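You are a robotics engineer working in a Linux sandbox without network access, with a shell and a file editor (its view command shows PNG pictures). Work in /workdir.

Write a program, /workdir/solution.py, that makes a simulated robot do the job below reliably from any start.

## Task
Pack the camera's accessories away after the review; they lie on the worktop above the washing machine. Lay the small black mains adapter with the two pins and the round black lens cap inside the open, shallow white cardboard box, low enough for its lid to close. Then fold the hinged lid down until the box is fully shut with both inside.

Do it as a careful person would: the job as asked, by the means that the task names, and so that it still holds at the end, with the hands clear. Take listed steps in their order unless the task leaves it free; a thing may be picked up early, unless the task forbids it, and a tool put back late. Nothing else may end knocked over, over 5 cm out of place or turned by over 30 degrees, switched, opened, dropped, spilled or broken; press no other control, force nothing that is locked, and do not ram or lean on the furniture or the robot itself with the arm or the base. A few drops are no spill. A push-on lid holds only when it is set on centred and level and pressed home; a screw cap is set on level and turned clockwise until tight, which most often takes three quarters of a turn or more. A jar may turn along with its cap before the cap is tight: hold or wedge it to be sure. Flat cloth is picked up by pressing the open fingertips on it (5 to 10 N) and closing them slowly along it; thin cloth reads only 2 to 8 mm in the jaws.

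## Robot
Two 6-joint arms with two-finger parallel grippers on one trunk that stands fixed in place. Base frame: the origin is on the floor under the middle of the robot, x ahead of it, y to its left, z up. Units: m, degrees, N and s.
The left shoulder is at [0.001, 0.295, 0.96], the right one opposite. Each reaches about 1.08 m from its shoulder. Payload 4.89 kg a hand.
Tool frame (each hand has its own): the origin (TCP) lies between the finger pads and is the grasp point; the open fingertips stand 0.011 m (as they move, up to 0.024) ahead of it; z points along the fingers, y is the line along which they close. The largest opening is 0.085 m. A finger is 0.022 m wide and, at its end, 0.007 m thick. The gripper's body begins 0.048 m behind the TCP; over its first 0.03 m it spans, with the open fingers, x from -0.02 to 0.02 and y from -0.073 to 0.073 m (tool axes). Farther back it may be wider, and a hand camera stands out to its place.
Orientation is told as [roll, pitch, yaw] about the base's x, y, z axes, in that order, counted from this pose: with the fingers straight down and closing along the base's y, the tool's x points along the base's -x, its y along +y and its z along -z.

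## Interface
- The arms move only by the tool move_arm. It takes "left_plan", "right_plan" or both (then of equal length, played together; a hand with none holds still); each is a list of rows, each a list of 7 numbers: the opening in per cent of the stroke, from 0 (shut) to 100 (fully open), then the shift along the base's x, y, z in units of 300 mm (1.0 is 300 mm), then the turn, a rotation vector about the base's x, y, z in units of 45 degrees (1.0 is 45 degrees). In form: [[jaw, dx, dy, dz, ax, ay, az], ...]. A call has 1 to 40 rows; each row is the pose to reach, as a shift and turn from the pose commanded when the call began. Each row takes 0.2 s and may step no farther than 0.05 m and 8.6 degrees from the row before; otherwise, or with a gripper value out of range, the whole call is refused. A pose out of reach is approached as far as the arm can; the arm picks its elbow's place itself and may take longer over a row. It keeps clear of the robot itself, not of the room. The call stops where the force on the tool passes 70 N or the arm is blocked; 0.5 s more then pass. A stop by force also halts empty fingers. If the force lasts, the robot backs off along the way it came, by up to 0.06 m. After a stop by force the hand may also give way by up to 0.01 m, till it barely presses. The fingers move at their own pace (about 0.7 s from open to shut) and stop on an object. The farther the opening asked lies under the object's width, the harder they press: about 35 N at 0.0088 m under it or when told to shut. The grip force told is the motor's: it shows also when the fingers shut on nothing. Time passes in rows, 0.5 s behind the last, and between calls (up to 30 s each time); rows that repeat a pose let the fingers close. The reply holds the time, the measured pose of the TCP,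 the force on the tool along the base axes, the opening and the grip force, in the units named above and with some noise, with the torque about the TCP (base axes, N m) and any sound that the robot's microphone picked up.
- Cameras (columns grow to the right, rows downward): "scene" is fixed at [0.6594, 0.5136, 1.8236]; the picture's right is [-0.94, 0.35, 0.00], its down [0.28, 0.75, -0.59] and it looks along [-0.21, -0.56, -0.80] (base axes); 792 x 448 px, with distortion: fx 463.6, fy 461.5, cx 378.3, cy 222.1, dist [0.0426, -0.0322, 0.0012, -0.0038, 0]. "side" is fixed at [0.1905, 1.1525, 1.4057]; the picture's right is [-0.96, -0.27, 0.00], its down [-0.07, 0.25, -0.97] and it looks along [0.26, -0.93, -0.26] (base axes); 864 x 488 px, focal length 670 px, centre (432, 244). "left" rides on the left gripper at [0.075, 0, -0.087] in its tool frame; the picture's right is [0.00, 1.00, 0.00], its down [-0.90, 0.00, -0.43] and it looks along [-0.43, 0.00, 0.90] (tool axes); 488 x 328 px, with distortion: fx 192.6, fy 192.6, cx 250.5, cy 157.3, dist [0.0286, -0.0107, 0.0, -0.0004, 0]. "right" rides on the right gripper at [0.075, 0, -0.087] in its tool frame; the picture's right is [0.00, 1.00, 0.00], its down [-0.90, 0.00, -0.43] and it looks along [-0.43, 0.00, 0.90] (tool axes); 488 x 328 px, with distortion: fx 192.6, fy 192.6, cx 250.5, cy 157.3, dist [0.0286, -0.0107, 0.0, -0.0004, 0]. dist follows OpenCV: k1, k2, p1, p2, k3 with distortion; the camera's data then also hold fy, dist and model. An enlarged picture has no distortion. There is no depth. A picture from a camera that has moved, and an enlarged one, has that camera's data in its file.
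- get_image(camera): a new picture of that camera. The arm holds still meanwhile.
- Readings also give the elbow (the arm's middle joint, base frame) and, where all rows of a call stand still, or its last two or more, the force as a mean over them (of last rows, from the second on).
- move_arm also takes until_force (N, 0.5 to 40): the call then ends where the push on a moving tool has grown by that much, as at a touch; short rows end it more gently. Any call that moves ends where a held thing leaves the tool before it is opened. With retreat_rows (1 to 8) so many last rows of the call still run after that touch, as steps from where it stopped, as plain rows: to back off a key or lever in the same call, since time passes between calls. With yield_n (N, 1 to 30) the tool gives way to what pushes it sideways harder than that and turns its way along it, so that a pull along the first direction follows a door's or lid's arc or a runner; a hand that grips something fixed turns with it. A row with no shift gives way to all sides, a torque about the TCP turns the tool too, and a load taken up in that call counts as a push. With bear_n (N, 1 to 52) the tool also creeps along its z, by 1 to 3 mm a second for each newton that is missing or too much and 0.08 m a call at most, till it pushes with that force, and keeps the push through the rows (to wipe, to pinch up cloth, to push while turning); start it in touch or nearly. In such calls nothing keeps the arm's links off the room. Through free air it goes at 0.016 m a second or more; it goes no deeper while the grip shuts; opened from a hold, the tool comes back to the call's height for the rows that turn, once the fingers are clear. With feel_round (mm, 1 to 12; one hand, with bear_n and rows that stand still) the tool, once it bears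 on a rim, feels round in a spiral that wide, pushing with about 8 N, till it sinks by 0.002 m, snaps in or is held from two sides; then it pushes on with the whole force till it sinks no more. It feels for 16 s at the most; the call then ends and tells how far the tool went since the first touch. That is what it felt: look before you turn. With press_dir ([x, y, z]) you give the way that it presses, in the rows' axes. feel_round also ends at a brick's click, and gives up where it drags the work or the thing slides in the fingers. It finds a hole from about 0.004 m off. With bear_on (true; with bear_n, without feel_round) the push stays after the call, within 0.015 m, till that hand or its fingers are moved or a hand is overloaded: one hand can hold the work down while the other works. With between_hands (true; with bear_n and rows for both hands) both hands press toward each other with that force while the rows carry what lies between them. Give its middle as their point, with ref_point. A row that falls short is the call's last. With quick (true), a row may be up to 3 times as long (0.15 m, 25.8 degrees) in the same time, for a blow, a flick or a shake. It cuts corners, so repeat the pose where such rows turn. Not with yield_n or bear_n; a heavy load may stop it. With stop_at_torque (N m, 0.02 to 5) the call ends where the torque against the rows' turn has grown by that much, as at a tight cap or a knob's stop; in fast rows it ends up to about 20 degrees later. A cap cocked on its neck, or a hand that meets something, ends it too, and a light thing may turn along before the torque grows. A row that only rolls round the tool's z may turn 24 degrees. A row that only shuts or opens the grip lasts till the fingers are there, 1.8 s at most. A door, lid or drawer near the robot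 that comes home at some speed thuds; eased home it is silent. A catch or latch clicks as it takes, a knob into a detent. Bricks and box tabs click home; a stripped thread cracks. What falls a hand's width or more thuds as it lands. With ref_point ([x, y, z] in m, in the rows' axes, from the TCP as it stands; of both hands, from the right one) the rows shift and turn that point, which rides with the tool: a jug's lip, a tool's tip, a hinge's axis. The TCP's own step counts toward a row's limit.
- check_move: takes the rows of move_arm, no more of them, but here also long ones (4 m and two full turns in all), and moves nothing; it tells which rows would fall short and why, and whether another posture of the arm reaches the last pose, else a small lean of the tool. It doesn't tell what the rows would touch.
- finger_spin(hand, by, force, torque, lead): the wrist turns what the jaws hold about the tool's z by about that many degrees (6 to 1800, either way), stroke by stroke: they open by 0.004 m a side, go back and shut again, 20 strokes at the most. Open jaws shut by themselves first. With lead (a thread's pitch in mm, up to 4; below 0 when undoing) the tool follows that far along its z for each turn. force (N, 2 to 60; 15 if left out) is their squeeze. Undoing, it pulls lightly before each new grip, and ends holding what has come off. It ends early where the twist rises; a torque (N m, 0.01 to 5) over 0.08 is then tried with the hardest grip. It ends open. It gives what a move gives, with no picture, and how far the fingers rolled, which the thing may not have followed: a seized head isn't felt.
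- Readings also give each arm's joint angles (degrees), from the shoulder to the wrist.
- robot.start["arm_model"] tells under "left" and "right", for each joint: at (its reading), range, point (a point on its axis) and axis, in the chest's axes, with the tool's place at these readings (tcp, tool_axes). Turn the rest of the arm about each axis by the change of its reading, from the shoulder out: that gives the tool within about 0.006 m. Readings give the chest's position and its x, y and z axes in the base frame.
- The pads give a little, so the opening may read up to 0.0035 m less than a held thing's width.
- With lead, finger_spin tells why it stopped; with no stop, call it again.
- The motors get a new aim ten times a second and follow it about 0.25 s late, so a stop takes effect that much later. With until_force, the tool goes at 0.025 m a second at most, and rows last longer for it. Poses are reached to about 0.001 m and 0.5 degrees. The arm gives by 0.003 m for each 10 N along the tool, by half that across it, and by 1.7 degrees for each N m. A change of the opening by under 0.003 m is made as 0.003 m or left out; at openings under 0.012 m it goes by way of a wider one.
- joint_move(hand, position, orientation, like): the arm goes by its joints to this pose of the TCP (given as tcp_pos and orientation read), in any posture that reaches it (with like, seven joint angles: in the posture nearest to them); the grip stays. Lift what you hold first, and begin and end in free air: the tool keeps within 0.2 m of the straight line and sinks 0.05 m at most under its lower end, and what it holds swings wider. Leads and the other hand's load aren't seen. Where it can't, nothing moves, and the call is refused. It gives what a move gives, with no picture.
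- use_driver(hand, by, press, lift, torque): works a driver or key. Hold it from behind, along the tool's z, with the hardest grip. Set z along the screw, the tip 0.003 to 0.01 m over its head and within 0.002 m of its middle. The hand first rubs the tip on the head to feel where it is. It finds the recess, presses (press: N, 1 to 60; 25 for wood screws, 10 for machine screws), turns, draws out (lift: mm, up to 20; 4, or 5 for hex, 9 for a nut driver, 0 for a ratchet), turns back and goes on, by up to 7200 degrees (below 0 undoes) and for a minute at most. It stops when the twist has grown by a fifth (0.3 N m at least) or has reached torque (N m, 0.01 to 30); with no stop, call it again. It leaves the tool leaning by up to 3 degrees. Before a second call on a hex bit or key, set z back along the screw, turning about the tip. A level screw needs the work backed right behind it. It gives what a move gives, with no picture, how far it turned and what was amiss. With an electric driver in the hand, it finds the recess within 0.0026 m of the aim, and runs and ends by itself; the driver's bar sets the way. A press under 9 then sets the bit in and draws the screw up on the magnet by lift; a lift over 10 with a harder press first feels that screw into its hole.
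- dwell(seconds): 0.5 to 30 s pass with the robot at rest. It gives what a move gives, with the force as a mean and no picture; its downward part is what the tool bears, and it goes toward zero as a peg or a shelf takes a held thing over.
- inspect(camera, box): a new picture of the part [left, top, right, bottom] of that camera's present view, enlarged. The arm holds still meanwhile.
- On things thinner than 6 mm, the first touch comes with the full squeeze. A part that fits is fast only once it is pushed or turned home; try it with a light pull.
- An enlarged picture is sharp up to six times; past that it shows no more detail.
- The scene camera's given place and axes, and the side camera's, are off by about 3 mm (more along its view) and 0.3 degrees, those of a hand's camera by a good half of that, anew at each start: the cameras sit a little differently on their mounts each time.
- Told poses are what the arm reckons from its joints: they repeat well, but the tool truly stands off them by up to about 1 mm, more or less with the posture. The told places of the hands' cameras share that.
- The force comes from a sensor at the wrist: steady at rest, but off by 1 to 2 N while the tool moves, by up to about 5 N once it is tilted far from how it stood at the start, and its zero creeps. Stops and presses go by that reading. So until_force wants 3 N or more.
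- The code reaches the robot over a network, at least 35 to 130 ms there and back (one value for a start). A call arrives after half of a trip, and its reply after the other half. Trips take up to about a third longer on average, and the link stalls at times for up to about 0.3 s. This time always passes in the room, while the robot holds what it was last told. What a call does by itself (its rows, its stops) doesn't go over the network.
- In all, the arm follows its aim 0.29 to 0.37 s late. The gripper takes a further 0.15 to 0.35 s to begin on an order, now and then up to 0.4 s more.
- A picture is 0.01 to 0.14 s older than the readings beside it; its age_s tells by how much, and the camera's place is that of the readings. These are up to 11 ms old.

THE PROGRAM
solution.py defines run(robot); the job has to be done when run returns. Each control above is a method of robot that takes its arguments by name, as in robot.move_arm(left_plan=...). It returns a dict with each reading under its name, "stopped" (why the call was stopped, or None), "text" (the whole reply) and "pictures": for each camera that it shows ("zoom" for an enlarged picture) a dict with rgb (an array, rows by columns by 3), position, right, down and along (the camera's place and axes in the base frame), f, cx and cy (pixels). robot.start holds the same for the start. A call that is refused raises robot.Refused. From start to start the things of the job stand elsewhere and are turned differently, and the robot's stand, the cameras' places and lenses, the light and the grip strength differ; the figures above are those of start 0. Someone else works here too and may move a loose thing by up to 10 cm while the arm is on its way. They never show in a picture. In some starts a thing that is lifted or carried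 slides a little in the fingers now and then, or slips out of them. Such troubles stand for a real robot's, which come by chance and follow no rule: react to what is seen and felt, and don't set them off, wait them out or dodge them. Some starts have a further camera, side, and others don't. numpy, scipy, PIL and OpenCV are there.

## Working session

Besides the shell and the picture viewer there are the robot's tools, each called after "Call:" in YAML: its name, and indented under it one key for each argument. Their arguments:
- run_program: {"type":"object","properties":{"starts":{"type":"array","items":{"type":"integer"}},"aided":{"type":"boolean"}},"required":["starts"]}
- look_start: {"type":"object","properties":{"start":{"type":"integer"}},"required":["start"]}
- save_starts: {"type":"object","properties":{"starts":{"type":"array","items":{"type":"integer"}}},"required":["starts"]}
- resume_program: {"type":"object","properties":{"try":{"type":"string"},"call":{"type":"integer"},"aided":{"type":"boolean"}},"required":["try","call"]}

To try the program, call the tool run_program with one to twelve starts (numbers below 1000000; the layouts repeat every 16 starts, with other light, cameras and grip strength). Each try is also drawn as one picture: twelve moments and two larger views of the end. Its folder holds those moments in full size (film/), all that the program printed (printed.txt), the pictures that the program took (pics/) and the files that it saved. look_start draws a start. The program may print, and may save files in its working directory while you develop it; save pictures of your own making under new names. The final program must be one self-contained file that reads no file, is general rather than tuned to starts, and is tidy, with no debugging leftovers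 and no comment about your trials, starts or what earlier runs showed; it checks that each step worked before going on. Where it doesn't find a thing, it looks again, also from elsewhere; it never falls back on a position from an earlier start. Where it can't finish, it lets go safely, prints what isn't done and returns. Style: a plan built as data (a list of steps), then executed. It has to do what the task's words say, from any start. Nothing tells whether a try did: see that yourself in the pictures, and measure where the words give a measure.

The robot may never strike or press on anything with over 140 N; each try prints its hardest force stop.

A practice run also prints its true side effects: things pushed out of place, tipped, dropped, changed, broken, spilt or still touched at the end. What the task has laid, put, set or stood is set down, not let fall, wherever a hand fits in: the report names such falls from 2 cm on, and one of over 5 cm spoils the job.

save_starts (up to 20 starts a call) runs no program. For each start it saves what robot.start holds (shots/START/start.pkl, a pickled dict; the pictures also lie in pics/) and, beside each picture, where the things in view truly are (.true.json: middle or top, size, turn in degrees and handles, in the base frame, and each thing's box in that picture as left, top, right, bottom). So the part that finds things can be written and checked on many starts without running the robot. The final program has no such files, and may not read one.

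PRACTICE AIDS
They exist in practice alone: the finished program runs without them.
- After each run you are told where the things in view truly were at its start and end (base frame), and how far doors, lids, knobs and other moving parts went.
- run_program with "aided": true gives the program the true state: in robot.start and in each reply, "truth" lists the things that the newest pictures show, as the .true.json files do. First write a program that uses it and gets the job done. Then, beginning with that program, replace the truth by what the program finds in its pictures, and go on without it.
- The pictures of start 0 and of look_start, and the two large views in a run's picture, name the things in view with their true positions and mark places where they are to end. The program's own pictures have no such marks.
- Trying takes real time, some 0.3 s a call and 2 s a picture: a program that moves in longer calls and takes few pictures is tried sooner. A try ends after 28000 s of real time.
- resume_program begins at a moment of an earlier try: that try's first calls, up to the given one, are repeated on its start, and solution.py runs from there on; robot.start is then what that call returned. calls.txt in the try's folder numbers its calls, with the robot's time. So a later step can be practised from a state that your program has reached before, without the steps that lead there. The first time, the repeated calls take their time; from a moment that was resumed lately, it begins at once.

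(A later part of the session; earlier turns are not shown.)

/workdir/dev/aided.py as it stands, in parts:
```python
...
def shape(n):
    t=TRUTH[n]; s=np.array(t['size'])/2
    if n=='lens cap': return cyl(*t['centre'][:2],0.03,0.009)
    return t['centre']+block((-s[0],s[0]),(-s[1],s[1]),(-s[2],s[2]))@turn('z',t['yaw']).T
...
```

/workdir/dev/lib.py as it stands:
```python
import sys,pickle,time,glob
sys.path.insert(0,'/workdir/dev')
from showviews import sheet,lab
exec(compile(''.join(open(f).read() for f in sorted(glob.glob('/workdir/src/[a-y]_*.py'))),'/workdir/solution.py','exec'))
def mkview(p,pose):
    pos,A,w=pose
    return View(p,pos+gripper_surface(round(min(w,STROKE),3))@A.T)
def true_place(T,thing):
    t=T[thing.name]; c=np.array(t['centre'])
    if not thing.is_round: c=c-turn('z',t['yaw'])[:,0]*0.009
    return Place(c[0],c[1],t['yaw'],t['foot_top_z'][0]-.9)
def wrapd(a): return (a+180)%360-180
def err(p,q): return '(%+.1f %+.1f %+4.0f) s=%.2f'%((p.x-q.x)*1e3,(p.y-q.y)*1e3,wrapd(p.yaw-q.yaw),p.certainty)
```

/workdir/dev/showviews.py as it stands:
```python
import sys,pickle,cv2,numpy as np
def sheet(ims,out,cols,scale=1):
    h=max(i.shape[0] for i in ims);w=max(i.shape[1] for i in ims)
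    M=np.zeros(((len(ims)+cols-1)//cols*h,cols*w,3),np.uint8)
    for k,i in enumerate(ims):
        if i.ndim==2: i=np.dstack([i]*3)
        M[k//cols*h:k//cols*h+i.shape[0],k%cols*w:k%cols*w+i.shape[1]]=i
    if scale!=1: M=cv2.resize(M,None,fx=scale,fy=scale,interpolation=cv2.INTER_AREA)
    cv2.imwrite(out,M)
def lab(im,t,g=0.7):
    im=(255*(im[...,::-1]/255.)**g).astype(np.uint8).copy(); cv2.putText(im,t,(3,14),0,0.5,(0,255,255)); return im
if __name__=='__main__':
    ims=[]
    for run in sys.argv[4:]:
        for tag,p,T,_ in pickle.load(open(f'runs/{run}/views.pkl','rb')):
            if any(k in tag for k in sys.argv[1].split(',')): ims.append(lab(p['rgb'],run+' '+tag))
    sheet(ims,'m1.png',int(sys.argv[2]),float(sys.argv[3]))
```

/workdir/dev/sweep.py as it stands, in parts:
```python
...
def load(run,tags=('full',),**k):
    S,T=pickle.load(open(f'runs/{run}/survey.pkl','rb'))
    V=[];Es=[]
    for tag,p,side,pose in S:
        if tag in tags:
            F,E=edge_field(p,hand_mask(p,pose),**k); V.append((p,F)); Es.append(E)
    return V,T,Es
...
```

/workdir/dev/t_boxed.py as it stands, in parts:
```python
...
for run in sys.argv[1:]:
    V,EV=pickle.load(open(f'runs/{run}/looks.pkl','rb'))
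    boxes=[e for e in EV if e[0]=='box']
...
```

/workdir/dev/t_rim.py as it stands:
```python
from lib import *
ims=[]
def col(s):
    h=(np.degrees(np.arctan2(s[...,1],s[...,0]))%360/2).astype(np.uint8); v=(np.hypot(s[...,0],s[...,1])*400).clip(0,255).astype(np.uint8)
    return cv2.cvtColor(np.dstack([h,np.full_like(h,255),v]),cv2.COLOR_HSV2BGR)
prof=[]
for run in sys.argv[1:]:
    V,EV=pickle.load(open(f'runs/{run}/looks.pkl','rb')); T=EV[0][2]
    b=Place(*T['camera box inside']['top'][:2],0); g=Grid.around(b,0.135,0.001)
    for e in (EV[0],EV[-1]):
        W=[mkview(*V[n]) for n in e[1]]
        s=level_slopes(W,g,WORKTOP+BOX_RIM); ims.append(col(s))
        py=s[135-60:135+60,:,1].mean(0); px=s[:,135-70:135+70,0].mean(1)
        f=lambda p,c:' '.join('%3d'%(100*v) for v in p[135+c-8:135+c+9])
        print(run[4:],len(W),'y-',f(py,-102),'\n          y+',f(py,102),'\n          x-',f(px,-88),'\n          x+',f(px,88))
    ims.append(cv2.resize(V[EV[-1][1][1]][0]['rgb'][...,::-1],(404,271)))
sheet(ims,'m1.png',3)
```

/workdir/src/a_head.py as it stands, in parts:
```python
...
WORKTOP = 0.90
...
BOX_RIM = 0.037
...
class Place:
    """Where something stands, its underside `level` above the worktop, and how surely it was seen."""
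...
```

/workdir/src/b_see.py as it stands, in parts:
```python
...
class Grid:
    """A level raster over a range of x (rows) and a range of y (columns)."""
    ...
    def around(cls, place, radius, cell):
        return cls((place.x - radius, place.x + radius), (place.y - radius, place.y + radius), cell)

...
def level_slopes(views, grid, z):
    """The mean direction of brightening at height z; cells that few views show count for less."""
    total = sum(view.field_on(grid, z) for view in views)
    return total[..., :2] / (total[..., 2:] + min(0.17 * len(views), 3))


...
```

Call:
run_program:
  starts: [101,103,104,105,106,107,108,109]
  aided: true

```text
start 101: the program ran to its end; ended at 324 s after 189 calls; force stops 0; side effects: none; picture: runs/019_start101/film.png
truly, at the start (base frame, m): mains adapter middle [0.579, 0.138, 0.912], turned 172.0 degrees; camera box inside top [0.6, -0.21, 0.903], turned -90.0 degrees; lens cap middle [0.72, 0.16, 0.905], turned -90.0 degrees; camera box lid middle [0.7, -0.21, 1.026], turned to 98.0 degrees (shut 0.0, open 150.0); latte mug middle [0.571, -0.007, 0.964], turned 166.0 degrees; tumbler middle [0.62, 0.225, 0.946], turned -90.0 degrees; tea mug middle [0.641, 0.048, 0.954], turned 167.0 degrees; right heat dial middle [0.801, -0.262, 1.192], turned to 0.0 degrees (shut 0.0, open 300.0)
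truly, at the end (base frame, m): mains adapter middle [0.617, -0.155, 0.916], turned 51.0 degrees; camera box inside top [0.6, -0.21, 0.903], turned -90.0 degrees; lens cap middle [0.573, -0.219, 0.909], turned -81.0 degrees; camera box lid middle [0.6, -0.21, 0.939], turned to -0.0 degrees (shut 0.0, open 150.0); right heat dial middle [0.801, -0.262, 1.192], turned to 0.0 degrees (shut 0.0, open 300.0); tumbler middle [0.62, 0.224, 0.946], turned -90.0 degrees; camera box middle [0.6, -0.21, 0.918], turned -90.0 degrees; fryer timer dial middle [0.806, -0.154, 1.192], turned to 0.0 degrees (shut 0.0, open 300.0); right fryer drawer middle [0.818, -0.271, 0.996], slid to 0.0 (shut 0.0, open 0.2); guide leaflet middle [0.6, -0.155, 0.904], its own corners [[0.548, -0.123, 0.904], [0.552, -0.192, 0.904], [0.652, -0.187, 0.904], [0.648, -0.117, 0.904]], 100% lying open
truly, parts that move: camera box lid turns from 0 (shut) to 150 (open) degrees: 98 at the start, -0 to 98 on the way, -0 at the end; right heat dial turns from 0 (shut) to 300 (open) degrees: 0 at the start, 0 to 0 on the way, 0 at the end; left heat dial turns from 0 (shut) to 300 (open) degrees: 0 at the start, 0 to 0 on the way, 0 at the end; fryer timer dial turns from 0 (shut) to 300 (open) degrees: 0 at the start, 0 to 0 on the way, 0 at the end; left fryer drawer slides from 0 (shut) to 200 (open) mm: 0 at the start, 0 to 0 on the way, 0 at the end; right fryer drawer slides from 0 (shut) to 200 (open) mm: 0 at the start, 0 to 0 on the way, 0 at the end; small cabinet door turns from 0 (shut) to 100 (open) degrees: 0 at the start, 0 to 0 on the way, 0 at the end; tap spout turns from 0 (shut) to 60 (open) degrees: 0 at the start, 0 to 0 on the way, 0 at the end
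Done.

start 103: the program ran to its end; ended at 384 s after 214 calls; force stops 0; side effects: none; picture: runs/019_start103/film.png
truly, at the start (base frame, m): mains adapter middle [0.569, 0.117, 0.912], turned -103.0 degrees; camera box inside top [0.65, -0.21, 0.903], turned -90.0 degrees; lens cap middle [0.77, 0.16, 0.905], turned -90.0 degrees; camera box lid middle [0.75, -0.21, 1.026], turned to 98.0 degrees (shut 0.0, open 150.0); latte mug middle [0.621, -0.007, 0.964], turned 166.0 degrees; tea mug middle [0.691, 0.048, 0.954], turned 167.0 degrees; tumbler middle [0.67, 0.225, 0.946], turned -90.0 degrees
truly, at the end (base frame, m): mains adapter middle [0.624, -0.173, 0.916], turned -128.0 degrees; camera box inside top [0.65, -0.21, 0.903], turned -90.0 degrees; lens cap middle [0.655, -0.235, 0.908], turned 17.0 degrees; camera box lid middle [0.65, -0.21, 0.939], turned to -0.0 degrees (shut 0.0, open 150.0); right heat dial middle [0.851, -0.262, 1.192], turned to 0.0 degrees (shut 0.0, open 300.0); tumbler middle [0.67, 0.225, 0.946], turned -90.0 degrees; camera box middle [0.65, -0.21, 0.918], turned -90.0 degrees
truly, parts that move: camera box lid turns from 0 (shut) to 150 (open) degrees: 98 at the start, -0 to 98 on the way, -0 at the end; left heat dial turns from 0 (shut) to 300 (open) degrees: 0 at the start, 0 to 0 on the way, 0 at the end; fryer timer dial turns from 0 (shut) to 300 (open) degrees: 0 at the start, 0 to 0 on the way, 0 at the end; right heat dial turns from 0 (shut) to 300 (open) degrees: 0 at the start, 0 to 0 on the way, 0 at the end; left fryer drawer slides from 0 (shut) to 200 (open) mm: 0 at the start, 0 to 0 on the way, 0 at the end; right fryer drawer slides from 0 (shut) to 200 (open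) mm: 0 at the start, 0 to 0 on the way, 0 at the end; washer power button slides from 0 (shut) to 2 (open) mm: -0 at the start, -0 to -0 on the way, -0 at the end; program dial turns from 0 (shut) to 324 (open) degrees: 0 at the start, 0 to 0 on the way, 0 at the end
Trying to set the adapter in a clear place beside the cap: the fingers did not close on the mains adapter.
Done.

start 104: the program ran to its end; ended at 335 s after 189 calls; force stops 0; side effects: none; picture: runs/019_start104/film.png
truly, at the start (base frame, m): mains adapter middle [0.536, 0.249, 0.912], turned -56.0 degrees; camera box inside top [0.6, -0.11, 0.903], turned -90.0 degrees; lens cap middle [0.72, 0.26, 0.905], turned -90.0 degrees; camera box lid middle [0.7, -0.11, 1.026], turned to 98.0 degrees (shut 0.0, open 150.0); latte mug middle [0.571, 0.093, 0.964], turned 166.0 degrees; tea mug middle [0.641, 0.148, 0.954], turned 167.0 degrees; tumbler middle [0.62, 0.325, 0.946], turned -90.0 degrees; left heat dial middle [0.812, 0.054, 1.192], turned to 0.0 degrees (shut 0.0, open 300.0); bottle cap middle [0.9, 0.178, 1.122], turned -70.0 degrees; fryer timer dial middle [0.806, -0.054, 1.192], turned to 0.0 degrees (shut 0.0, open 300.0); soap drawer middle [0.542, 0.254, 0.791], slid to 0.0 (shut 0.0, open 0.19); guide leaflet middle [0.6, -0.055, 0.904], its own corners [[0.548, -0.023, 0.904], [0.552, -0.093, 0.904], [0.652, -0.087, 0.904], [0.648, -0.017, 0.904]], 100% lying open
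truly, at the end (base frame, m): mains adapter middle [0.577, -0.058, 0.916], turned 96.0 degrees; camera box inside top [0.6, -0.11, 0.903], turned -90.0 degrees; lens cap middle [0.595, -0.134, 0.908], turned -134.0 degrees; camera box lid middle [0.6, -0.11, 0.939], turned to -0.0 degrees (shut 0.0, open 150.0); tumbler middle [0.62, 0.325, 0.946], turned -90.0 degrees; right heat dial middle [0.801, -0.162, 1.192], turned to 0.0 degrees (shut 0.0, open 300.0); tea mug middle [0.641, 0.148, 0.954], turned 167.0 degrees; latte mug middle [0.571, 0.093, 0.964], turned 166.0 degrees
truly, parts that move: camera box lid turns from 0 (shut) to 150 (open) degrees: 98 at the start, -0 to 98 on the way, -0 at the end; left heat dial turns from 0 (shut) to 300 (open) degrees: 0 at the start, 0 to 0 on the way, 0 at the end; fryer timer dial turns from 0 (shut) to 300 (open) degrees: 0 at the start, 0 to 0 on the way, 0 at the end; soap drawer slides from 0 (shut) to 190 (open) mm: 0 at the start, 0 to 0 on the way, 0 at the end; right heat dial turns from 0 (shut) to 300 (open) degrees: 0 at the start, 0 to 0 on the way, 0 at the end; left fryer drawer slides from 0 (shut) to 200 (open) mm: 0 at the start, 0 to 0 on the way, 0 at the end; right fryer drawer slides from 0 (shut) to 200 (open) mm: 0 at the start, 0 to 0 on the way, 0 at the end; tap spout turns from 0 (shut) to 60 (open) degrees: 0 at the start, 0 to 0 on the way, 0 at the end
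Done.

start 105: the program ran to its end; ended at 146 s after 112 calls; force stops 0; side effects: none; picture: runs/019_start105/film.png
truly, at the start (base frame, m): mains adapter middle [0.56, 0.18, 0.912], turned -90.0 degrees; camera box inside top [0.6, -0.16, 0.903], turned -90.0 degrees; lens cap middle [0.72, 0.21, 0.905], turned -90.0 degrees; camera box lid middle [0.7, -0.161, 1.026], turned to 98.0 degrees (shut 0.0, open 150.0); right heat dial middle [0.8, -0.212, 1.192], turned to 0.0 degrees (shut 0.0, open 300.0); camera box middle [0.6, -0.16, 0.918], turned -90.0 degrees; latte mug middle [0.571, 0.043, 0.964], turned 166.0 degrees; fryer timer dial middle [0.806, -0.104, 1.192], turned to 0.0 degrees (shut 0.0, open 300.0); guide leaflet middle [0.6, -0.105, 0.904], its own corners [[0.548, -0.073, 0.904], [0.552, -0.143, 0.904], [0.652, -0.137, 0.904], [0.648, -0.068, 0.904]], 100% lying open; tea mug middle [0.641, 0.098, 0.954], turned 167.0 degrees; left heat dial middle [0.812, 0.004, 1.192], turned to 0.0 degrees (shut 0.0, open 300.0)
truly, at the end (base frame, m): mains adapter middle [0.54, 0.248, 0.912], turned -88.0 degrees; camera box inside top [0.6, -0.16, 0.903], turned -90.0 degrees; lens cap middle [0.72, 0.21, 0.905], turned -90.0 degrees; camera box lid middle [0.7, -0.161, 1.026], turned to 98.0 degrees (shut 0.0, open 150.0); tumbler middle [0.62, 0.275, 0.946], turned -90.0 degrees; right heat dial middle [0.8, -0.212, 1.192], turned to 0.0 degrees (shut 0.0, open 300.0); camera box middle [0.6, -0.16, 0.918], turned -90.0 degrees
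truly, parts that move: camera box lid turns from 0 (shut) to 150 (open) degrees: 98 at the start, 98 to 98 on the way, 98 at the end; right heat dial turns from 0 (shut) to 300 (open) degrees: 0 at the start, 0 to 0 on the way, 0 at the end; fryer timer dial turns from 0 (shut) to 300 (open) degrees: 0 at the start, 0 to 0 on the way, 0 at the end; left heat dial turns from 0 (shut) to 300 (open) degrees: 0 at the start, 0 to 0 on the way, 0 at the end; left fryer drawer slides from 0 (shut) to 200 (open) mm: 0 at the start, 0 to 0 on the way, 0 at the end; right fryer drawer slides from 0 (shut) to 200 (open) mm: 0 at the start, 0 to 0 on the way, 0 at the end; small cabinet door turns from 0 (shut) to 100 (open) degrees: 0 at the start, 0 to 0 on the way, 0 at the end; tap spout turns from 0 (shut) to 60 (open) degrees: 0 at the start, 0 to 0 on the way, 0 at the end
Trying to set the adapter in a clear place beside the cap: the fingers did not close on the mains adapter.
Trying to set the adapter in a clear place beside the cap: there is no clear way to grip and carry the mains adapter.
Trying to set the adapter in a clear place beside the cap: there is no clear way to grip and carry the mains adapter.
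Trying to set the adapter in a clear place beside the cap: there is no clear way to grip and carry the mains adapter.
Trying to set the adapter in a clear place beside the cap: there is no clear way to grip and carry the mains adapter.
Not done: set the adapter in a clear place beside the cap; rest the cap on the adapter for a deep grip; lay the cap in the box; lay the adapter in the box; fold the lid down; make sure that the box is shut.

start 106: the program ran to its end; ended at 361 s after 190 calls; force stops 0; side effects: none; picture: runs/019_start106/film.png
truly, at the start (base frame, m): mains adapter middle [0.565, 0.27, 0.912], turned -91.0 degrees; camera box inside top [0.65, -0.21, 0.903], turned -90.0 degrees; lens cap middle [0.77, 0.16, 0.905], turned -90.0 degrees; camera box lid middle [0.75, -0.21, 1.026], turned to 98.0 degrees (shut 0.0, open 150.0); latte mug middle [0.621, -0.007, 0.964], turned 166.0 degrees
truly, at the end (base frame, m): mains adapter middle [0.635, -0.162, 0.916], turned -92.0 degrees; camera box inside top [0.65, -0.21, 0.903], turned -90.0 degrees; lens cap middle [0.642, -0.233, 0.908], turned -59.0 degrees; camera box lid middle [0.65, -0.21, 0.939], turned to -0.0 degrees (shut 0.0, open 150.0); right heat dial middle [0.851, -0.262, 1.192], turned to 0.0 degrees (shut 0.0, open 300.0); tumbler middle [0.67, 0.225, 0.946], turned -90.0 degrees; camera box middle [0.65, -0.21, 0.918], turned -90.0 degrees
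truly, parts that move: camera box lid turns from 0 (shut) to 150 (open) degrees: 98 at the start, -0 to 98 on the way, -0 at the end; left heat dial turns from 0 (shut) to 300 (open) degrees: 0 at the start, 0 to 0 on the way, 0 at the end; fryer timer dial turns from 0 (shut) to 300 (open) degrees: 0 at the start, 0 to 0 on the way, 0 at the end; right heat dial turns from 0 (shut) to 300 (open) degrees: 0 at the start, 0 to 0 on the way, 0 at the end; left fryer drawer slides from 0 (shut) to 200 (open) mm: 0 at the start, 0 to 0 on the way, 0 at the end; right fryer drawer slides from 0 (shut) to 200 (open) mm: 0 at the start, 0 to 0 on the way, 0 at the end; washer power button slides from 0 (shut) to 2 (open) mm: -0 at the start, -0 to -0 on the way, -0 at the end; program dial turns from 0 (shut) to 324 (open) degrees: 0 at the start, 0 to 0 on the way, 0 at the end
Done.

start 107: the program ran to its end; ended at 354 s after 190 calls; force stops 0; side effects: none; picture: runs/019_start107/film.png
truly, at the start (base frame, m): mains adapter middle [0.581, 0.309, 0.912], turned 21.0 degrees; camera box inside top [0.65, -0.16, 0.903], turned -90.0 degrees; lens cap middle [0.77, 0.21, 0.905], turned -90.0 degrees; camera box lid middle [0.75, -0.16, 1.026], turned to 98.0 degrees (shut 0.0, open 150.0); latte mug middle [0.621, 0.043, 0.964], turned 166.0 degrees; tumbler middle [0.67, 0.275, 0.946], turned -90.0 degrees; tea mug middle [0.691, 0.098, 0.954], turned 167.0 degrees
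truly, at the end (base frame, m): mains adapter middle [0.626, -0.117, 0.916], turned -112.0 degrees; camera box inside top [0.65, -0.16, 0.903], turned -90.0 degrees; lens cap middle [0.648, -0.194, 0.908], turned -91.0 degrees; camera box lid middle [0.65, -0.16, 0.939], turned to -0.0 degrees (shut 0.0, open 150.0); tumbler middle [0.67, 0.275, 0.946], turned -90.0 degrees; right heat dial middle [0.851, -0.212, 1.192], turned to 0.0 degrees (shut 0.0, open 300.0)
truly, parts that move: camera box lid turns from 0 (shut) to 150 (open) degrees: 98 at the start, -0 to 98 on the way, -0 at the end; fryer timer dial turns from 0 (shut) to 300 (open) degrees: 0 at the start, 0 to 0 on the way, 0 at the end; left heat dial turns from 0 (shut) to 300 (open) degrees: 0 at the start, 0 to 0 on the way, 0 at the end; right heat dial turns from 0 (shut) to 300 (open) degrees: 0 at the start, 0 to 0 on the way, 0 at the end; left fryer drawer slides from 0 (shut) to 200 (open) mm: 0 at the start, 0 to 0 on the way, 0 at the end; right fryer drawer slides from 0 (shut) to 200 (open) mm: 0 at the start, 0 to 0 on the way, 0 at the end; program dial turns from 0 (shut) to 324 (open) degrees: 0 at the start, 0 to 0 on the way, 0 at the end; tap spout turns from 0 (shut) to 60 (open) degrees: 0 at the start, 0 to 0 on the way, 0 at the end
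Done.

start 108: the program ran to its end; ended at 354 s after 189 calls; force stops 0; side effects: none; picture: runs/019_start108/film.png
truly, at the start (base frame, m): mains adapter middle [0.581, 0.197, 0.912], turned -109.0 degrees; camera box inside top [0.65, -0.16, 0.903], turned -90.0 degrees; lens cap middle [0.77, 0.21, 0.905], turned -90.0 degrees; camera box lid middle [0.75, -0.161, 1.026], turned to 98.0 degrees (shut 0.0, open 150.0); latte mug middle [0.621, 0.043, 0.964], turned 166.0 degrees; tea mug middle [0.691, 0.098, 0.954], turned 167.0 degrees; tumbler middle [0.67, 0.275, 0.946], turned -90.0 degrees; camera box middle [0.65, -0.16, 0.918], turned -90.0 degrees; guide leaflet middle [0.65, -0.105, 0.904], its own corners [[0.598, -0.073, 0.904], [0.602, -0.143, 0.904], [0.702, -0.137, 0.904], [0.698, -0.068, 0.904]], 100% lying open; right heat dial middle [0.85, -0.212, 1.192], turned to 0.0 degrees (shut 0.0, open 300.0); fryer timer dial middle [0.856, -0.104, 1.192], turned to 0.0 degrees (shut 0.0, open 300.0); left heat dial middle [0.862, 0.004, 1.192], turned to 0.0 degrees (shut 0.0, open 300.0)
truly, at the end (base frame, m): mains adapter middle [0.62, -0.115, 0.916], turned -121.0 degrees; camera box inside top [0.65, -0.16, 0.903], turned -90.0 degrees; lens cap middle [0.643, -0.181, 0.908], turned -56.0 degrees; camera box lid middle [0.65, -0.16, 0.939], turned to -0.0 degrees (shut 0.0, open 150.0); tumbler middle [0.67, 0.275, 0.946], turned -90.0 degrees; right heat dial middle [0.85, -0.212, 1.192], turned to 0.0 degrees (shut 0.0, open 300.0)
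truly, parts that move: camera box lid turns from 0 (shut) to 150 (open) degrees: 98 at the start, -0 to 98 on the way, -0 at the end; right heat dial turns from 0 (shut) to 300 (open) degrees: 0 at the start, 0 to 0 on the way, 0 at the end; fryer timer dial turns from 0 (shut) to 300 (open) degrees: 0 at the start, 0 to 0 on the way, 0 at the end; left heat dial turns from 0 (shut) to 300 (open) degrees: 0 at the start, 0 to 0 on the way, 0 at the end; left fryer drawer slides from 0 (shut) to 200 (open) mm: 0 at the start, 0 to 0 on the way, 0 at the end; right fryer drawer slides from 0 (shut) to 200 (open) mm: 0 at the start, 0 to 0 on the way, 0 at the end; program dial turns from 0 (shut) to 324 (open) degrees: 0 at the start, 0 to 0 on the way, 0 at the end; tap spout turns from 0 (shut) to 60 (open) degrees: 0 at the start, 0 to 0 on the way, 0 at the end
Done.

start 109: the program ran to its end; ended at 296 s after 173 calls; force stops 0; side effects: none; picture: runs/019_start109/film.png
truly, at the start (base frame, m): mains adapter middle [0.779, 0.313, 0.912], turned 157.0 degrees; camera box inside top [0.65, -0.16, 0.903], turned -90.0 degrees; lens cap middle [0.77, 0.21, 0.905], turned -90.0 degrees; camera box lid middle [0.75, -0.161, 1.026], turned to 98.0 degrees (shut 0.0, open 150.0); latte mug middle [0.621, 0.043, 0.964], turned 166.0 degrees; right heat dial middle [0.85, -0.212, 1.192], turned to 0.0 degrees (shut 0.0, open 300.0); camera box middle [0.65, -0.16, 0.918], turned -90.0 degrees
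truly, at the end (base frame, m): mains adapter middle [0.629, -0.112, 0.916], turned -126.0 degrees; camera box inside top [0.65, -0.16, 0.903], turned -90.0 degrees; lens cap middle [0.651, -0.181, 0.908], turned -108.0 degrees; camera box lid middle [0.65, -0.16, 0.939], turned to -0.0 degrees (shut 0.0, open 150.0); tumbler middle [0.67, 0.275, 0.946], turned -90.0 degrees; right heat dial middle [0.85, -0.212, 1.192], turned to 0.0 degrees (shut 0.0, open 300.0)
truly, parts that move: camera box lid turns from 0 (shut) to 150 (open) degrees: 98 at the start, -0 to 98 on the way, -0 at the end; right heat dial turns from 0 (shut) to 300 (open) degrees: 0 at the start, 0 to 0 on the way, 0 at the end; fryer timer dial turns from 0 (shut) to 300 (open) degrees: 0 at the start, 0 to 0 on the way, 0 at the end; left heat dial turns from 0 (shut) to 300 (open) degrees: 0 at the start, 0 to 0 on the way, 0 at the end; left fryer drawer slides from 0 (shut) to 200 (open) mm: 0 at the start, 0 to 0 on the way, 0 at the end; right fryer drawer slides from 0 (shut) to 200 (open) mm: 0 at the start, 0 to 0 on the way, 0 at the end; program dial turns from 0 (shut) to 324 (open) degrees: 0 at the start, 0 to 0 on the way, 0 at the end; tap spout turns from 0 (shut) to 60 (open) degrees: 0 at the start, 0 to 0 on the way, 0 at the end
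Done.
```

```bash
cd /workdir; for r in runs/019_*; do echo == $r; grep -E 'CARRY|EARLY|SEE|heard|BOX' $r/log.txt | sed -E 's/ \([0-9. L-]*c([0-9.-]*)\)/ c\1/; s/mains adapter/A/; s/lens cap/C/; s/ L0.0[0-9]* tilt 0//; s/^[0-9]+ //; s/BOX (c[0-9.]* [0-9.]*).*/BOX \1/; s/^ *[lr] [0-9]+ .* w [0-9.]+//' | tr '\n' '|' | cut -c1-1500; echo; done
```

```text
== runs/019_start101
BOX c1.22 98.0|SEE C 36 c1.24 err -0.4 -2.4 yaw +0|SEE A 36 c1.57 err -1.9 -1.4 yaw +2|SEE C 3 c1.79 err -0.6 -1.1 yaw +0|SEE A 3 c1.66 err -1.6 -1.2 yaw +1|CARRY A lean 40 yaw -7>8 cost 7.6 toll 3.2 clear 10 top 1.001 c0.00|EARLY -0.4|EARLY 2.1|SEE A 3 c1.44 err -1.5 -1.0 yaw -1|SEE C 3 c1.80 err -0.8 -1.3 yaw +0|CARRY C lean 0 yaw 15>15 cost 2.5 toll 0.1 clear 16 top 0.959 c1.44|EARLY -0.4|EARLY -0.7|SEE C 3 c1.49 err -1.0 -1.4 yaw +0|BOX c1.31 106.75|SEE C 3 c1.49 err -1.2 -0.8 yaw +0|CARRY C lean 10 yaw 0>0 cost 7.0 toll 1.1 clear 18 top 1.077 c0.00|EARLY -0.8|EARLY -0.7|BOX c1.12 105.25|SEE C 3 c1.84 err +1.5 -1.6 yaw +0|SEE A 3 c1.51 err -1.2 -1.4 yaw -2|CARRY A lean -10 yaw 6>-129 cost 10.0 toll 0.3 clear 20 top 1.096 c0.00|EARLY -0.9|EARLY 8.6|BOX c1.29 98.0|SEE C 3 c1.84 err +1.9 -1.2 yaw +0|SEE A 3 c1.59 err +1.5 -1.4 yaw +178|  heard: thud|EARLY -1.5|

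== runs/019_start103
BOX c1.50 98.0|SEE C 36 c1.52 err +0.3 +2.3 yaw +0|SEE A 36 c1.84 err +0.3 +2.9 yaw -1|SEE C 3 c1.74 err +0.1 +2.1 yaw +0|SEE A 3 c1.84 err +0.7 +2.5 yaw -1|CARRY A lean -10 yaw -104>-149 cost 2.4 toll 0.1 clear 20 top 0.964 c0.00|EARLY -0.5|SEE C 3 c1.69 err -0.1 +2.6 yaw +0|SEE A 3 c0.64 err -106.8 +1.8 yaw +6|SEE A 3 c1.87 err -1.2 +4.2 yaw +1|CARRY A lean -10 yaw -99>-129 cost 4.3 toll 2.5 clear 18 top 0.964 c0.00|EARLY -0.4|EARLY -0.1|SEE A 3 c1.55 err -0.3 +3.0 yaw +1|SEE C 3 c1.70 err +0.5 +2.4 yaw +0|CARRY C lean -10 yaw 30>45 cost 2.1 toll 0.2 clear 16 top 0.960 c1.55|EARLY -0.2|EARLY -0.1|SEE C 3 c1.27 err +0.1 +2.3 yaw +0|BOX c2.02 97.5|SEE C 3 c1.24 err -0.1 +2.8 yaw +0|CARRY C lean 10 yaw -135>-45 cost 8.8 toll 1.7 clear 27 top 1.077 c0.00|EARLY -0.2|EARLY -0.5|BOX c2.07 97.5|SEE C 3 c1.95 err +0.9 -0.7 yaw +0|SEE A 3 c1.50 err +1.3 +4.7 yaw +1|CARRY A lean -10 yaw -128>-128 cost 5.4 toll 0.1 clear 18 top 1.096 c0.00|EARLY -0.4|EARLY 1.0|BOX c2.06 97.75|SEE C 3 c1.92 err +1.3 -0.2 yaw +0|SEE A 3 c1.60 err +1.3 +1.2 yaw +0|  heard: thud|EARLY -0.4|

== runs/019_start104
BOX c1.46 97.75|SEE C 36 c1.67 err +1.6 +0.3 yaw +0|SEE A 36 c2.06 err -0.3 -0.4 yaw +2|SEE C 3 c1.89 err +0.7 +0.1 yaw +0|SEE A 3 c1.85 err -1.5 +0.1 yaw +3|CARRY A lean 10 yaw -53>-23 cost 5.3 toll 2.5 clear 11 top 0.964 c0.00|EARLY -0.6|EARLY 1.3|SEE A 3 c1.68 err +1.6 +2.1 yaw -1|SEE C 3 c1.93 err +0.6 -0.1 yaw +0|CARRY C lean 10 yaw 15>-15 cost 2.5 toll 0.3 clear 18 top 0.960 c1.68|EARLY -0.5|EARLY -0.7|SEE C 3 c1.39 err +0.9 +0.4 yaw +0|BOX c2.04 97.5|SEE C 3 c1.42 err +0.7 +1.0 yaw +0|CARRY C lean 10 yaw -30>-45 cost 6.8 toll 1.3 clear 31 top 1.077 c0.00|EARLY -0.4|EARLY -0.5|BOX c2.02 97.5|SEE C 3 c1.93 err +1.9 -1.0 yaw +0|SEE A 3 c1.52 err +0.4 +3.1 yaw -1|CARRY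 A lean 10 yaw -24>96 cost 5.9 toll 0.1 clear 28 top 1.096 c0.00|EARLY -0.3|EARLY 0.8|BOX c2.08 97.25|SEE C 3 c1.97 err +1.6 -0.6 yaw +0|SEE A 3 c1.47 err +2.0 -1.3 yaw +0|EARLY -1.2|

== runs/019_start105
BOX c1.46 97.75|SEE C 36 c1.24 err -0.4 -0.4 yaw +0|SEE A 36 c1.40 err -1.9 -0.2 yaw +0|SEE C 3 c1.52 err -0.6 -0.6 yaw +0|SEE A 3 c1.38 err -0.9 +0.1 yaw +0|CARRY A lean -10 yaw -90>-135 cost 2.8 toll 0.2 clear 16 top 0.964 c0.00|EARLY -0.8|SEE C 3 c1.48 err -0.8 -0.7 yaw +0|SEE A 3 c0.90 err +1.9 -60.8 yaw -179|SEE A 3 c2.25 err -1.2 +1.4 yaw +0|

== runs/019_start106
BOX c1.77 97.5|SEE C 36 c1.61 err -1.7 -0.4 yaw +0|SEE A 36 c2.07 err -1.7 +0.4 yaw -2|SEE C 3 c1.85 err -1.1 +0.1 yaw +0|SEE A 3 c1.79 err -0.0 -0.1 yaw -2|CARRY A lean 10 yaw -93>-78 cost 4.4 toll 0.2 clear 16 top 0.964 c0.00|EARLY -0.1|EARLY -0.2|SEE A 3 c1.95 err -1.9 +0.3 yaw +1|SEE C 3 c1.69 err -1.3 -0.1 yaw +0|CARRY C lean 0 yaw 105>105 cost 2.0 toll 0.0 clear 16 top 0.959 c1.95|EARLY 0.5|EARLY -0.2|SEE C 3 c1.33 err -1.4 -0.1 yaw +0|BOX c1.87 98.0|SEE C 3 c1.46 err -0.8 -0.3 yaw +0|CARRY C lean 10 yaw -75>-45 cost 7.2 toll 0.8 clear 20 top 1.077 c0.00|EARLY 0.2|EARLY 0.0|BOX c1.83 97.75|SEE C 3 c1.94 err -2.3 +0.4 yaw +0|SEE A 3 c1.91 err -2.2 -0.1 yaw +1|CARRY A lean 0 yaw 103>88 cost 6.6 toll 0.0 clear 24 top 1.095 c0.00|EARLY 0.4|EARLY 1.0|BOX c1.88 97.75|SEE C 3 c1.93 err -2.6 +0.1 yaw +0|SEE A 3 c1.45 err -3.0 +0.3 yaw -180|  heard: thud|EARLY -1.7|

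== runs/019_start107
BOX c1.51 98.0|SEE C 36 c1.21 err +2.3 +0.3 yaw +0|SEE A 36 c1.66 err +0.1 -0.4 yaw +1|SEE C 3 c1.54 err +1.4 +0.2 yaw +0|SEE A 3 c1.51 err +1.1 +0.5 yaw -0|CARRY A lean 10 yaw 21>-84 cost 3.8 toll 0.1 clear 15 top 0.964 c0.00|EARLY -0.2|EARLY -0.2|SEE A 3 c1.70 err +0.9 +0.9 yaw +2|SEE C 3 c1.51 err +2.0 +0.0 yaw +0|CARRY C lean 0 yaw -90>-90 cost 3.2 toll 0.1 clear 13 top 0.959 c1.70|EARLY 0.1|EARLY 0.0|SEE C 3 c1.30 err +1.4 -0.3 yaw +0|BOX c1.73 98.25|SEE C 3 c1.24 err +2.0 +0.3 yaw +0|CARRY C lean -10 yaw 90>90 cost 7.2 toll 1.2 clear 20 top 1.077 c0.00|EARLY -0.4|EARLY 0.0|BOX c1.69 98.0|SEE C 3 c1.99 err -1.8 -0.2 yaw +0|SEE A 3 c1.46 err +0.2 +0.5 yaw +2|CARRY A lean 0 yaw 98>68 cost 5.0 toll 0.0 clear 24 top 1.095 c0.00|EARLY -0.2|EARLY 0.9|BOX c1.70 98.0|SEE C 3 c1.96 err -2.1 +0.3 yaw +0|SEE A 3 c1.58 err -1.1 +1.4 yaw -2|  heard: thud|EARLY -1.2|

== runs/019_start108
BOX c1.65 97.5|SEE C 36 c1.55 err +0.3 -1.7 yaw +0|SEE A 36 c2.10 err -0.6 -0.8 yaw +0|SEE C 3 c1.91 err +0.9 -1.9 yaw +0|SEE A 3 c1.95 err -0.1 -1.3 yaw +2|CARRY A lean -10 yaw -107>-137 cost 3.1 toll 0.1 clear 16 top 0.964 c0.00|EARLY -0.3|EARLY 7.1|SEE A 3 c1.89 err -0.4 -1.4 yaw +1|SEE C 3 c2.00 err +0.7 -2.1 yaw +0|CARRY C lean -10 yaw 30>60 cost 3.8 toll 0.3 clear 16 top 0.960 c1.89|EARLY 0.2|EARLY 0.0|SEE C 3 c1.47 err +1.3 -1.2 yaw +0|BOX c2.11 97.75|SEE C 3 c1.39 err +1.1 -1.4 yaw +0|CARRY C lean -10 yaw 45>45 cost 7.5 toll 1.6 clear 17 top 1.077 c0.00|EARLY 0.0|EARLY -0.2|BOX c2.12 97.5|SEE C 3 c2.00 err -1.2 +1.6 yaw +0|SEE A 3 c1.87 err -0.2 -1.1 yaw +1|CARRY A lean 0 yaw 44>59 cost 6.7 toll 0.0 clear 24 top 1.095 c0.00|EARLY 0.2|EARLY 1.3|BOX c2.13 97.5|SEE C 3 c2.01 err -1.5 +1.3 yaw +0|SEE A 3 c1.49 err +0.1 +1.9 yaw -1|  heard: thud|EARLY -1.4|

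== runs/019_start109
BOX c1.40 97.75|SEE C 36 c1.13 err -1.7 +0.3 yaw +0|SEE A 36 c1.73 err -3.8 +1.2 yaw +1|SEE C 3 c1.31 err -1.9 +0.1 yaw +0|SEE A 3 c1.28 err -1.4 +0.1 yaw +1|CARRY C lean -10 yaw -15>-15 cost 2.1 toll 0.3 clear 16 top 0.960 c1.28|EARLY -0.4|EARLY -0.4|SEE C 3 c0.97 err -2.3 -0.3 yaw +0|SEE C 3 c1.19 err -2.3 +0.4 yaw +0|BOX c1.56 97.5|SEE C 3 c1.02 err -2.5 +0.2 yaw +0|CARRY C lean 0 yaw -30>-45 cost 7.5 toll 1.3 clear 28 top 1.076 c0.00|EARLY -0.5|EARLY -0.6|BOX c1.59 97.75|SEE C 3 c1.97 err +1.2 -1.8 yaw +0|SEE A 3 c1.30 err -1.8 +0.5 yaw +1|CARRY A lean 10 yaw -22>53 cost 6.5 toll 0.4 clear 18 top 1.096 c0.00|EARLY -0.7|EARLY 0.6|BOX c1.52 97.75|SEE C 3 c1.94 err +1.6 -1.3 yaw +0|SEE A 3 c1.50 err +1.8 -1.0 yaw -0|  heard: thud|EARLY -0.9|
```

```bash
cd /workdir && grep BOX runs/019_start101/log.txt; sed -i 's/for e in (EV\[0\],EV\[-1\]):/for e in (EV[0],[e for e in EV if e[0]=="box"][1]):/; s/V\[EV\[-1\]\[1\]\[1\]\]/V[e[1][1]]/' dev/t_rim.py; python dev/t_rim.py 019_start101 019_start109 019_start107
```

```text
61 BOX (0.6023 -0.2110 0 L0.000 c1.22) 98.0 [0.6, -0.21, 0.918] -90.0 98.0
183 BOX (0.5820 -0.2099 0 L0.000 c1.31) 106.75 [0.6, -0.21, 0.918] -90.0 98.0
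235 BOX (0.5864 -0.2102 0 L0.000 c1.12) 105.25 [0.6, -0.21, 0.918] -90.0 97.9
290 BOX (0.6054 -0.2105 0 L0.000 c1.29) 98.0 [0.6, -0.21, 0.918] -90.0 97.9
start101 36 y- -13   0  23  51  69  73  64  47  27   9  -4 -12 -15 -15 -16 -17 -16 
          y+  14  28  47  54  44  17 -13 -38 -54 -60 -55 -47 -40 -33 -24 -12  -3 
          x-  -4  -2   6  14  13  10  15  30  35  16 -21 -54 -63 -55 -40 -19  -7 
          x+  43  39  31  16  -6 -36 -54 -37  -3  23  30  38  33  24  15   8   3
start101 3 y- -18  -6  13  42  69  82  79  61  35  13  -2 -12 -18 -21 -22 -23 -24 
          y+  42  49  54  56  53  38   7 -33 -67 -81 -73 -49 -22  -4   2   5   6 
          x- -34 -23 -10   2  18  26  36  50  45  20 -16 -54 -71 -67 -50 -29 -16 
          x+  52  51  48  37  22   0 -28 -50 -57 -36  -1  41  66  65  45  23   8
start109 36 y-  11   4   4  20  48  70  77  62  32   5  -8 -11 -11 -16 -22 -21 -12 
          y+   3  16  34  42  28  -9 -50 -71 -66 -42 -21 -13 -14 -17 -17 -13  -8 
          x-  23  29  36  31  16  11   8   6  10   4 -23 -53 -60 -51 -23   6  22 
          x+  23  15   6   0  -2 -11 -33 -47 -33  17  47  45  33  18  10   6   2
start109 3 y- -15  -9   0  23  58  80  81  61  29   4  -9 -16 -19 -17 -17 -22 -29 
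          y+  40  44  50  51  28 -21 -68 -83 -69 -34  -8   0   1   2   2   2   3 
          x- -23 -15  -8   3  22  30  27  34  40  25 -14 -60 -74 -56 -23  -6  -6 
          x+  38  33  27  20   2 -25 -50 -65 -38   6  53  67  55  27   7   0  -1
start107 36 y-   4  10  11  11  16  32  53  71  76  67  46  22   3  -8 -14 -17 -20 
          y+  -5   0  10  27  42  43  23  -9 -39 -59 -67 -65 -53 -38 -26 -17 -12 
          x-  34  25  18  18  22  18   1 -26 -49 -60 -58 -47 -24   0  17  29  38 
          x+  -2 -24 -44 -48 -31  -2  19  31  36  36  29  19   9   3   0  -2  -3
start107 3 y- -31 -24 -16  -5  13  41  69  83  82  67  43  21   2 -10 -18 -23 -24 
          y+  31  37  45  55  61  58  38   2 -38 -72 -84 -77 -53 -26  -8  -1   1 
          x-  26  39  29  20  25  33  25  -7 -49 -72 -71 -47 -20  -7  -6  -7  -3 
          x+   9 -18 -47 -73 -61 -31  22  61  73  59  35  14   3   0  -2  -3  -5
```

View /workdir/m1.png

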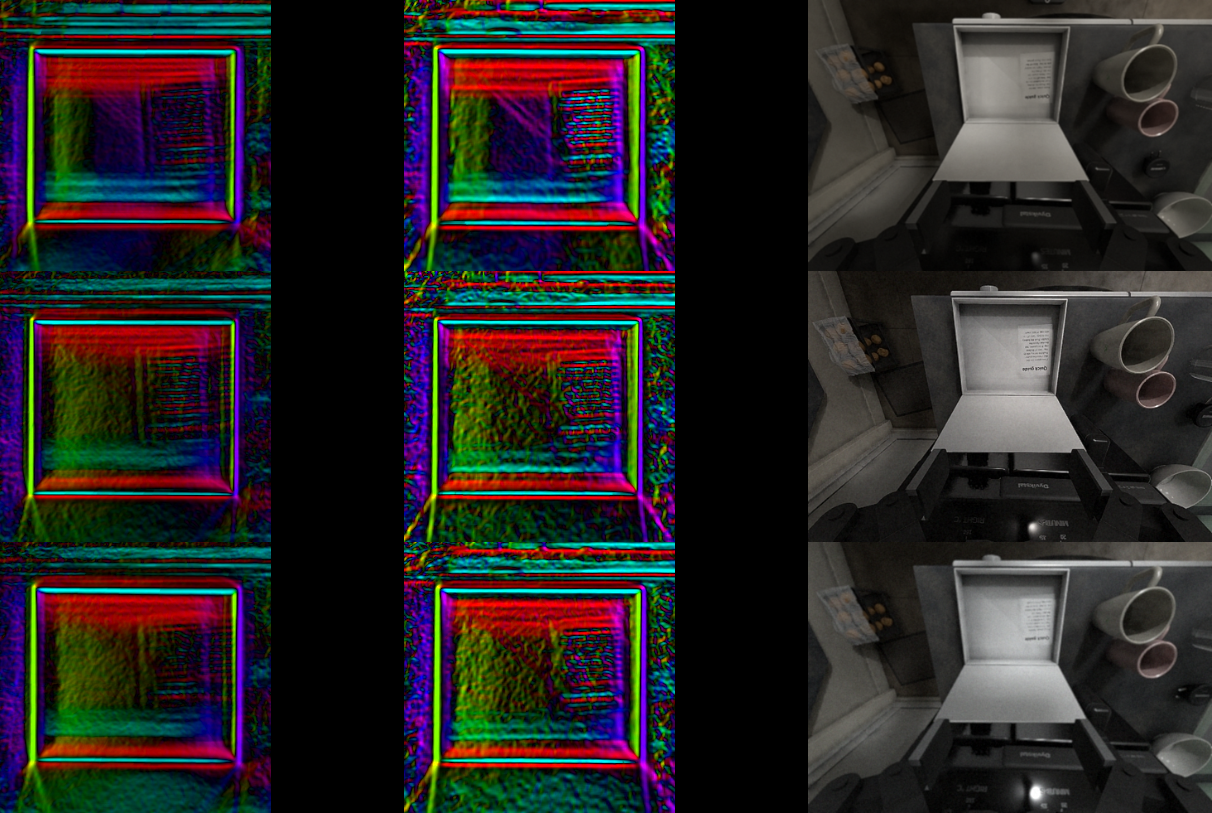

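```bash
cd /workdir && cat > dev/t_rim2.py <<'EOF'
from lib import *
rows={36:[],3:[]}
for run in sorted(glob.glob('runs/01[89]_*')):
    V,EV=pickle.load(open(f'{run}/looks.pkl','rb')); T=EV[0][2]
    b=Place(*T['camera box inside']['top'][:2],0); g=Grid.around(b,0.15,0.001)
    for e in [e for e in EV if e[0]=="box"][:2]:
        W=[mkview(*V[n]) for n in e[1]]
        s=level_slopes(W,g,WORKTOP+BOX_RIM); s0=level_slopes(W,g,WORKTOP)
        rows[len(W)].append(np.r_[s[:,150-85:150+85,0].mean(1),s[150-75:150+75,:,1].mean(0),s0[:,150-85:150+85,0].mean(1)])
A=np.vstack([rows[36],np.zeros((1,903)),rows[3]])
im=np.dstack([(-A).clip(0,1),np.abs(A)*.3,A.clip(0,1)])*350
im=cv2.resize(im.clip(0,255).astype(np.uint8),None,fx=2,fy=14,interpolation=cv2.INTER_NEAREST)
im=np.vstack([np.zeros((16,im.shape[1],3),np.uint8),im])
for k in range(3):
    for v in range(-140,141,20):
        u=2*(301*k+150+v); cv2.line(im,(u,10),(u,16),(255,255,255)); cv2.putText(im,str(v),(u-10,9),0,.3,(255,255,255))
cv2.imwrite('m1.png',im)
EOF
python dev/t_rim2.py
```

```text
(no output)
```

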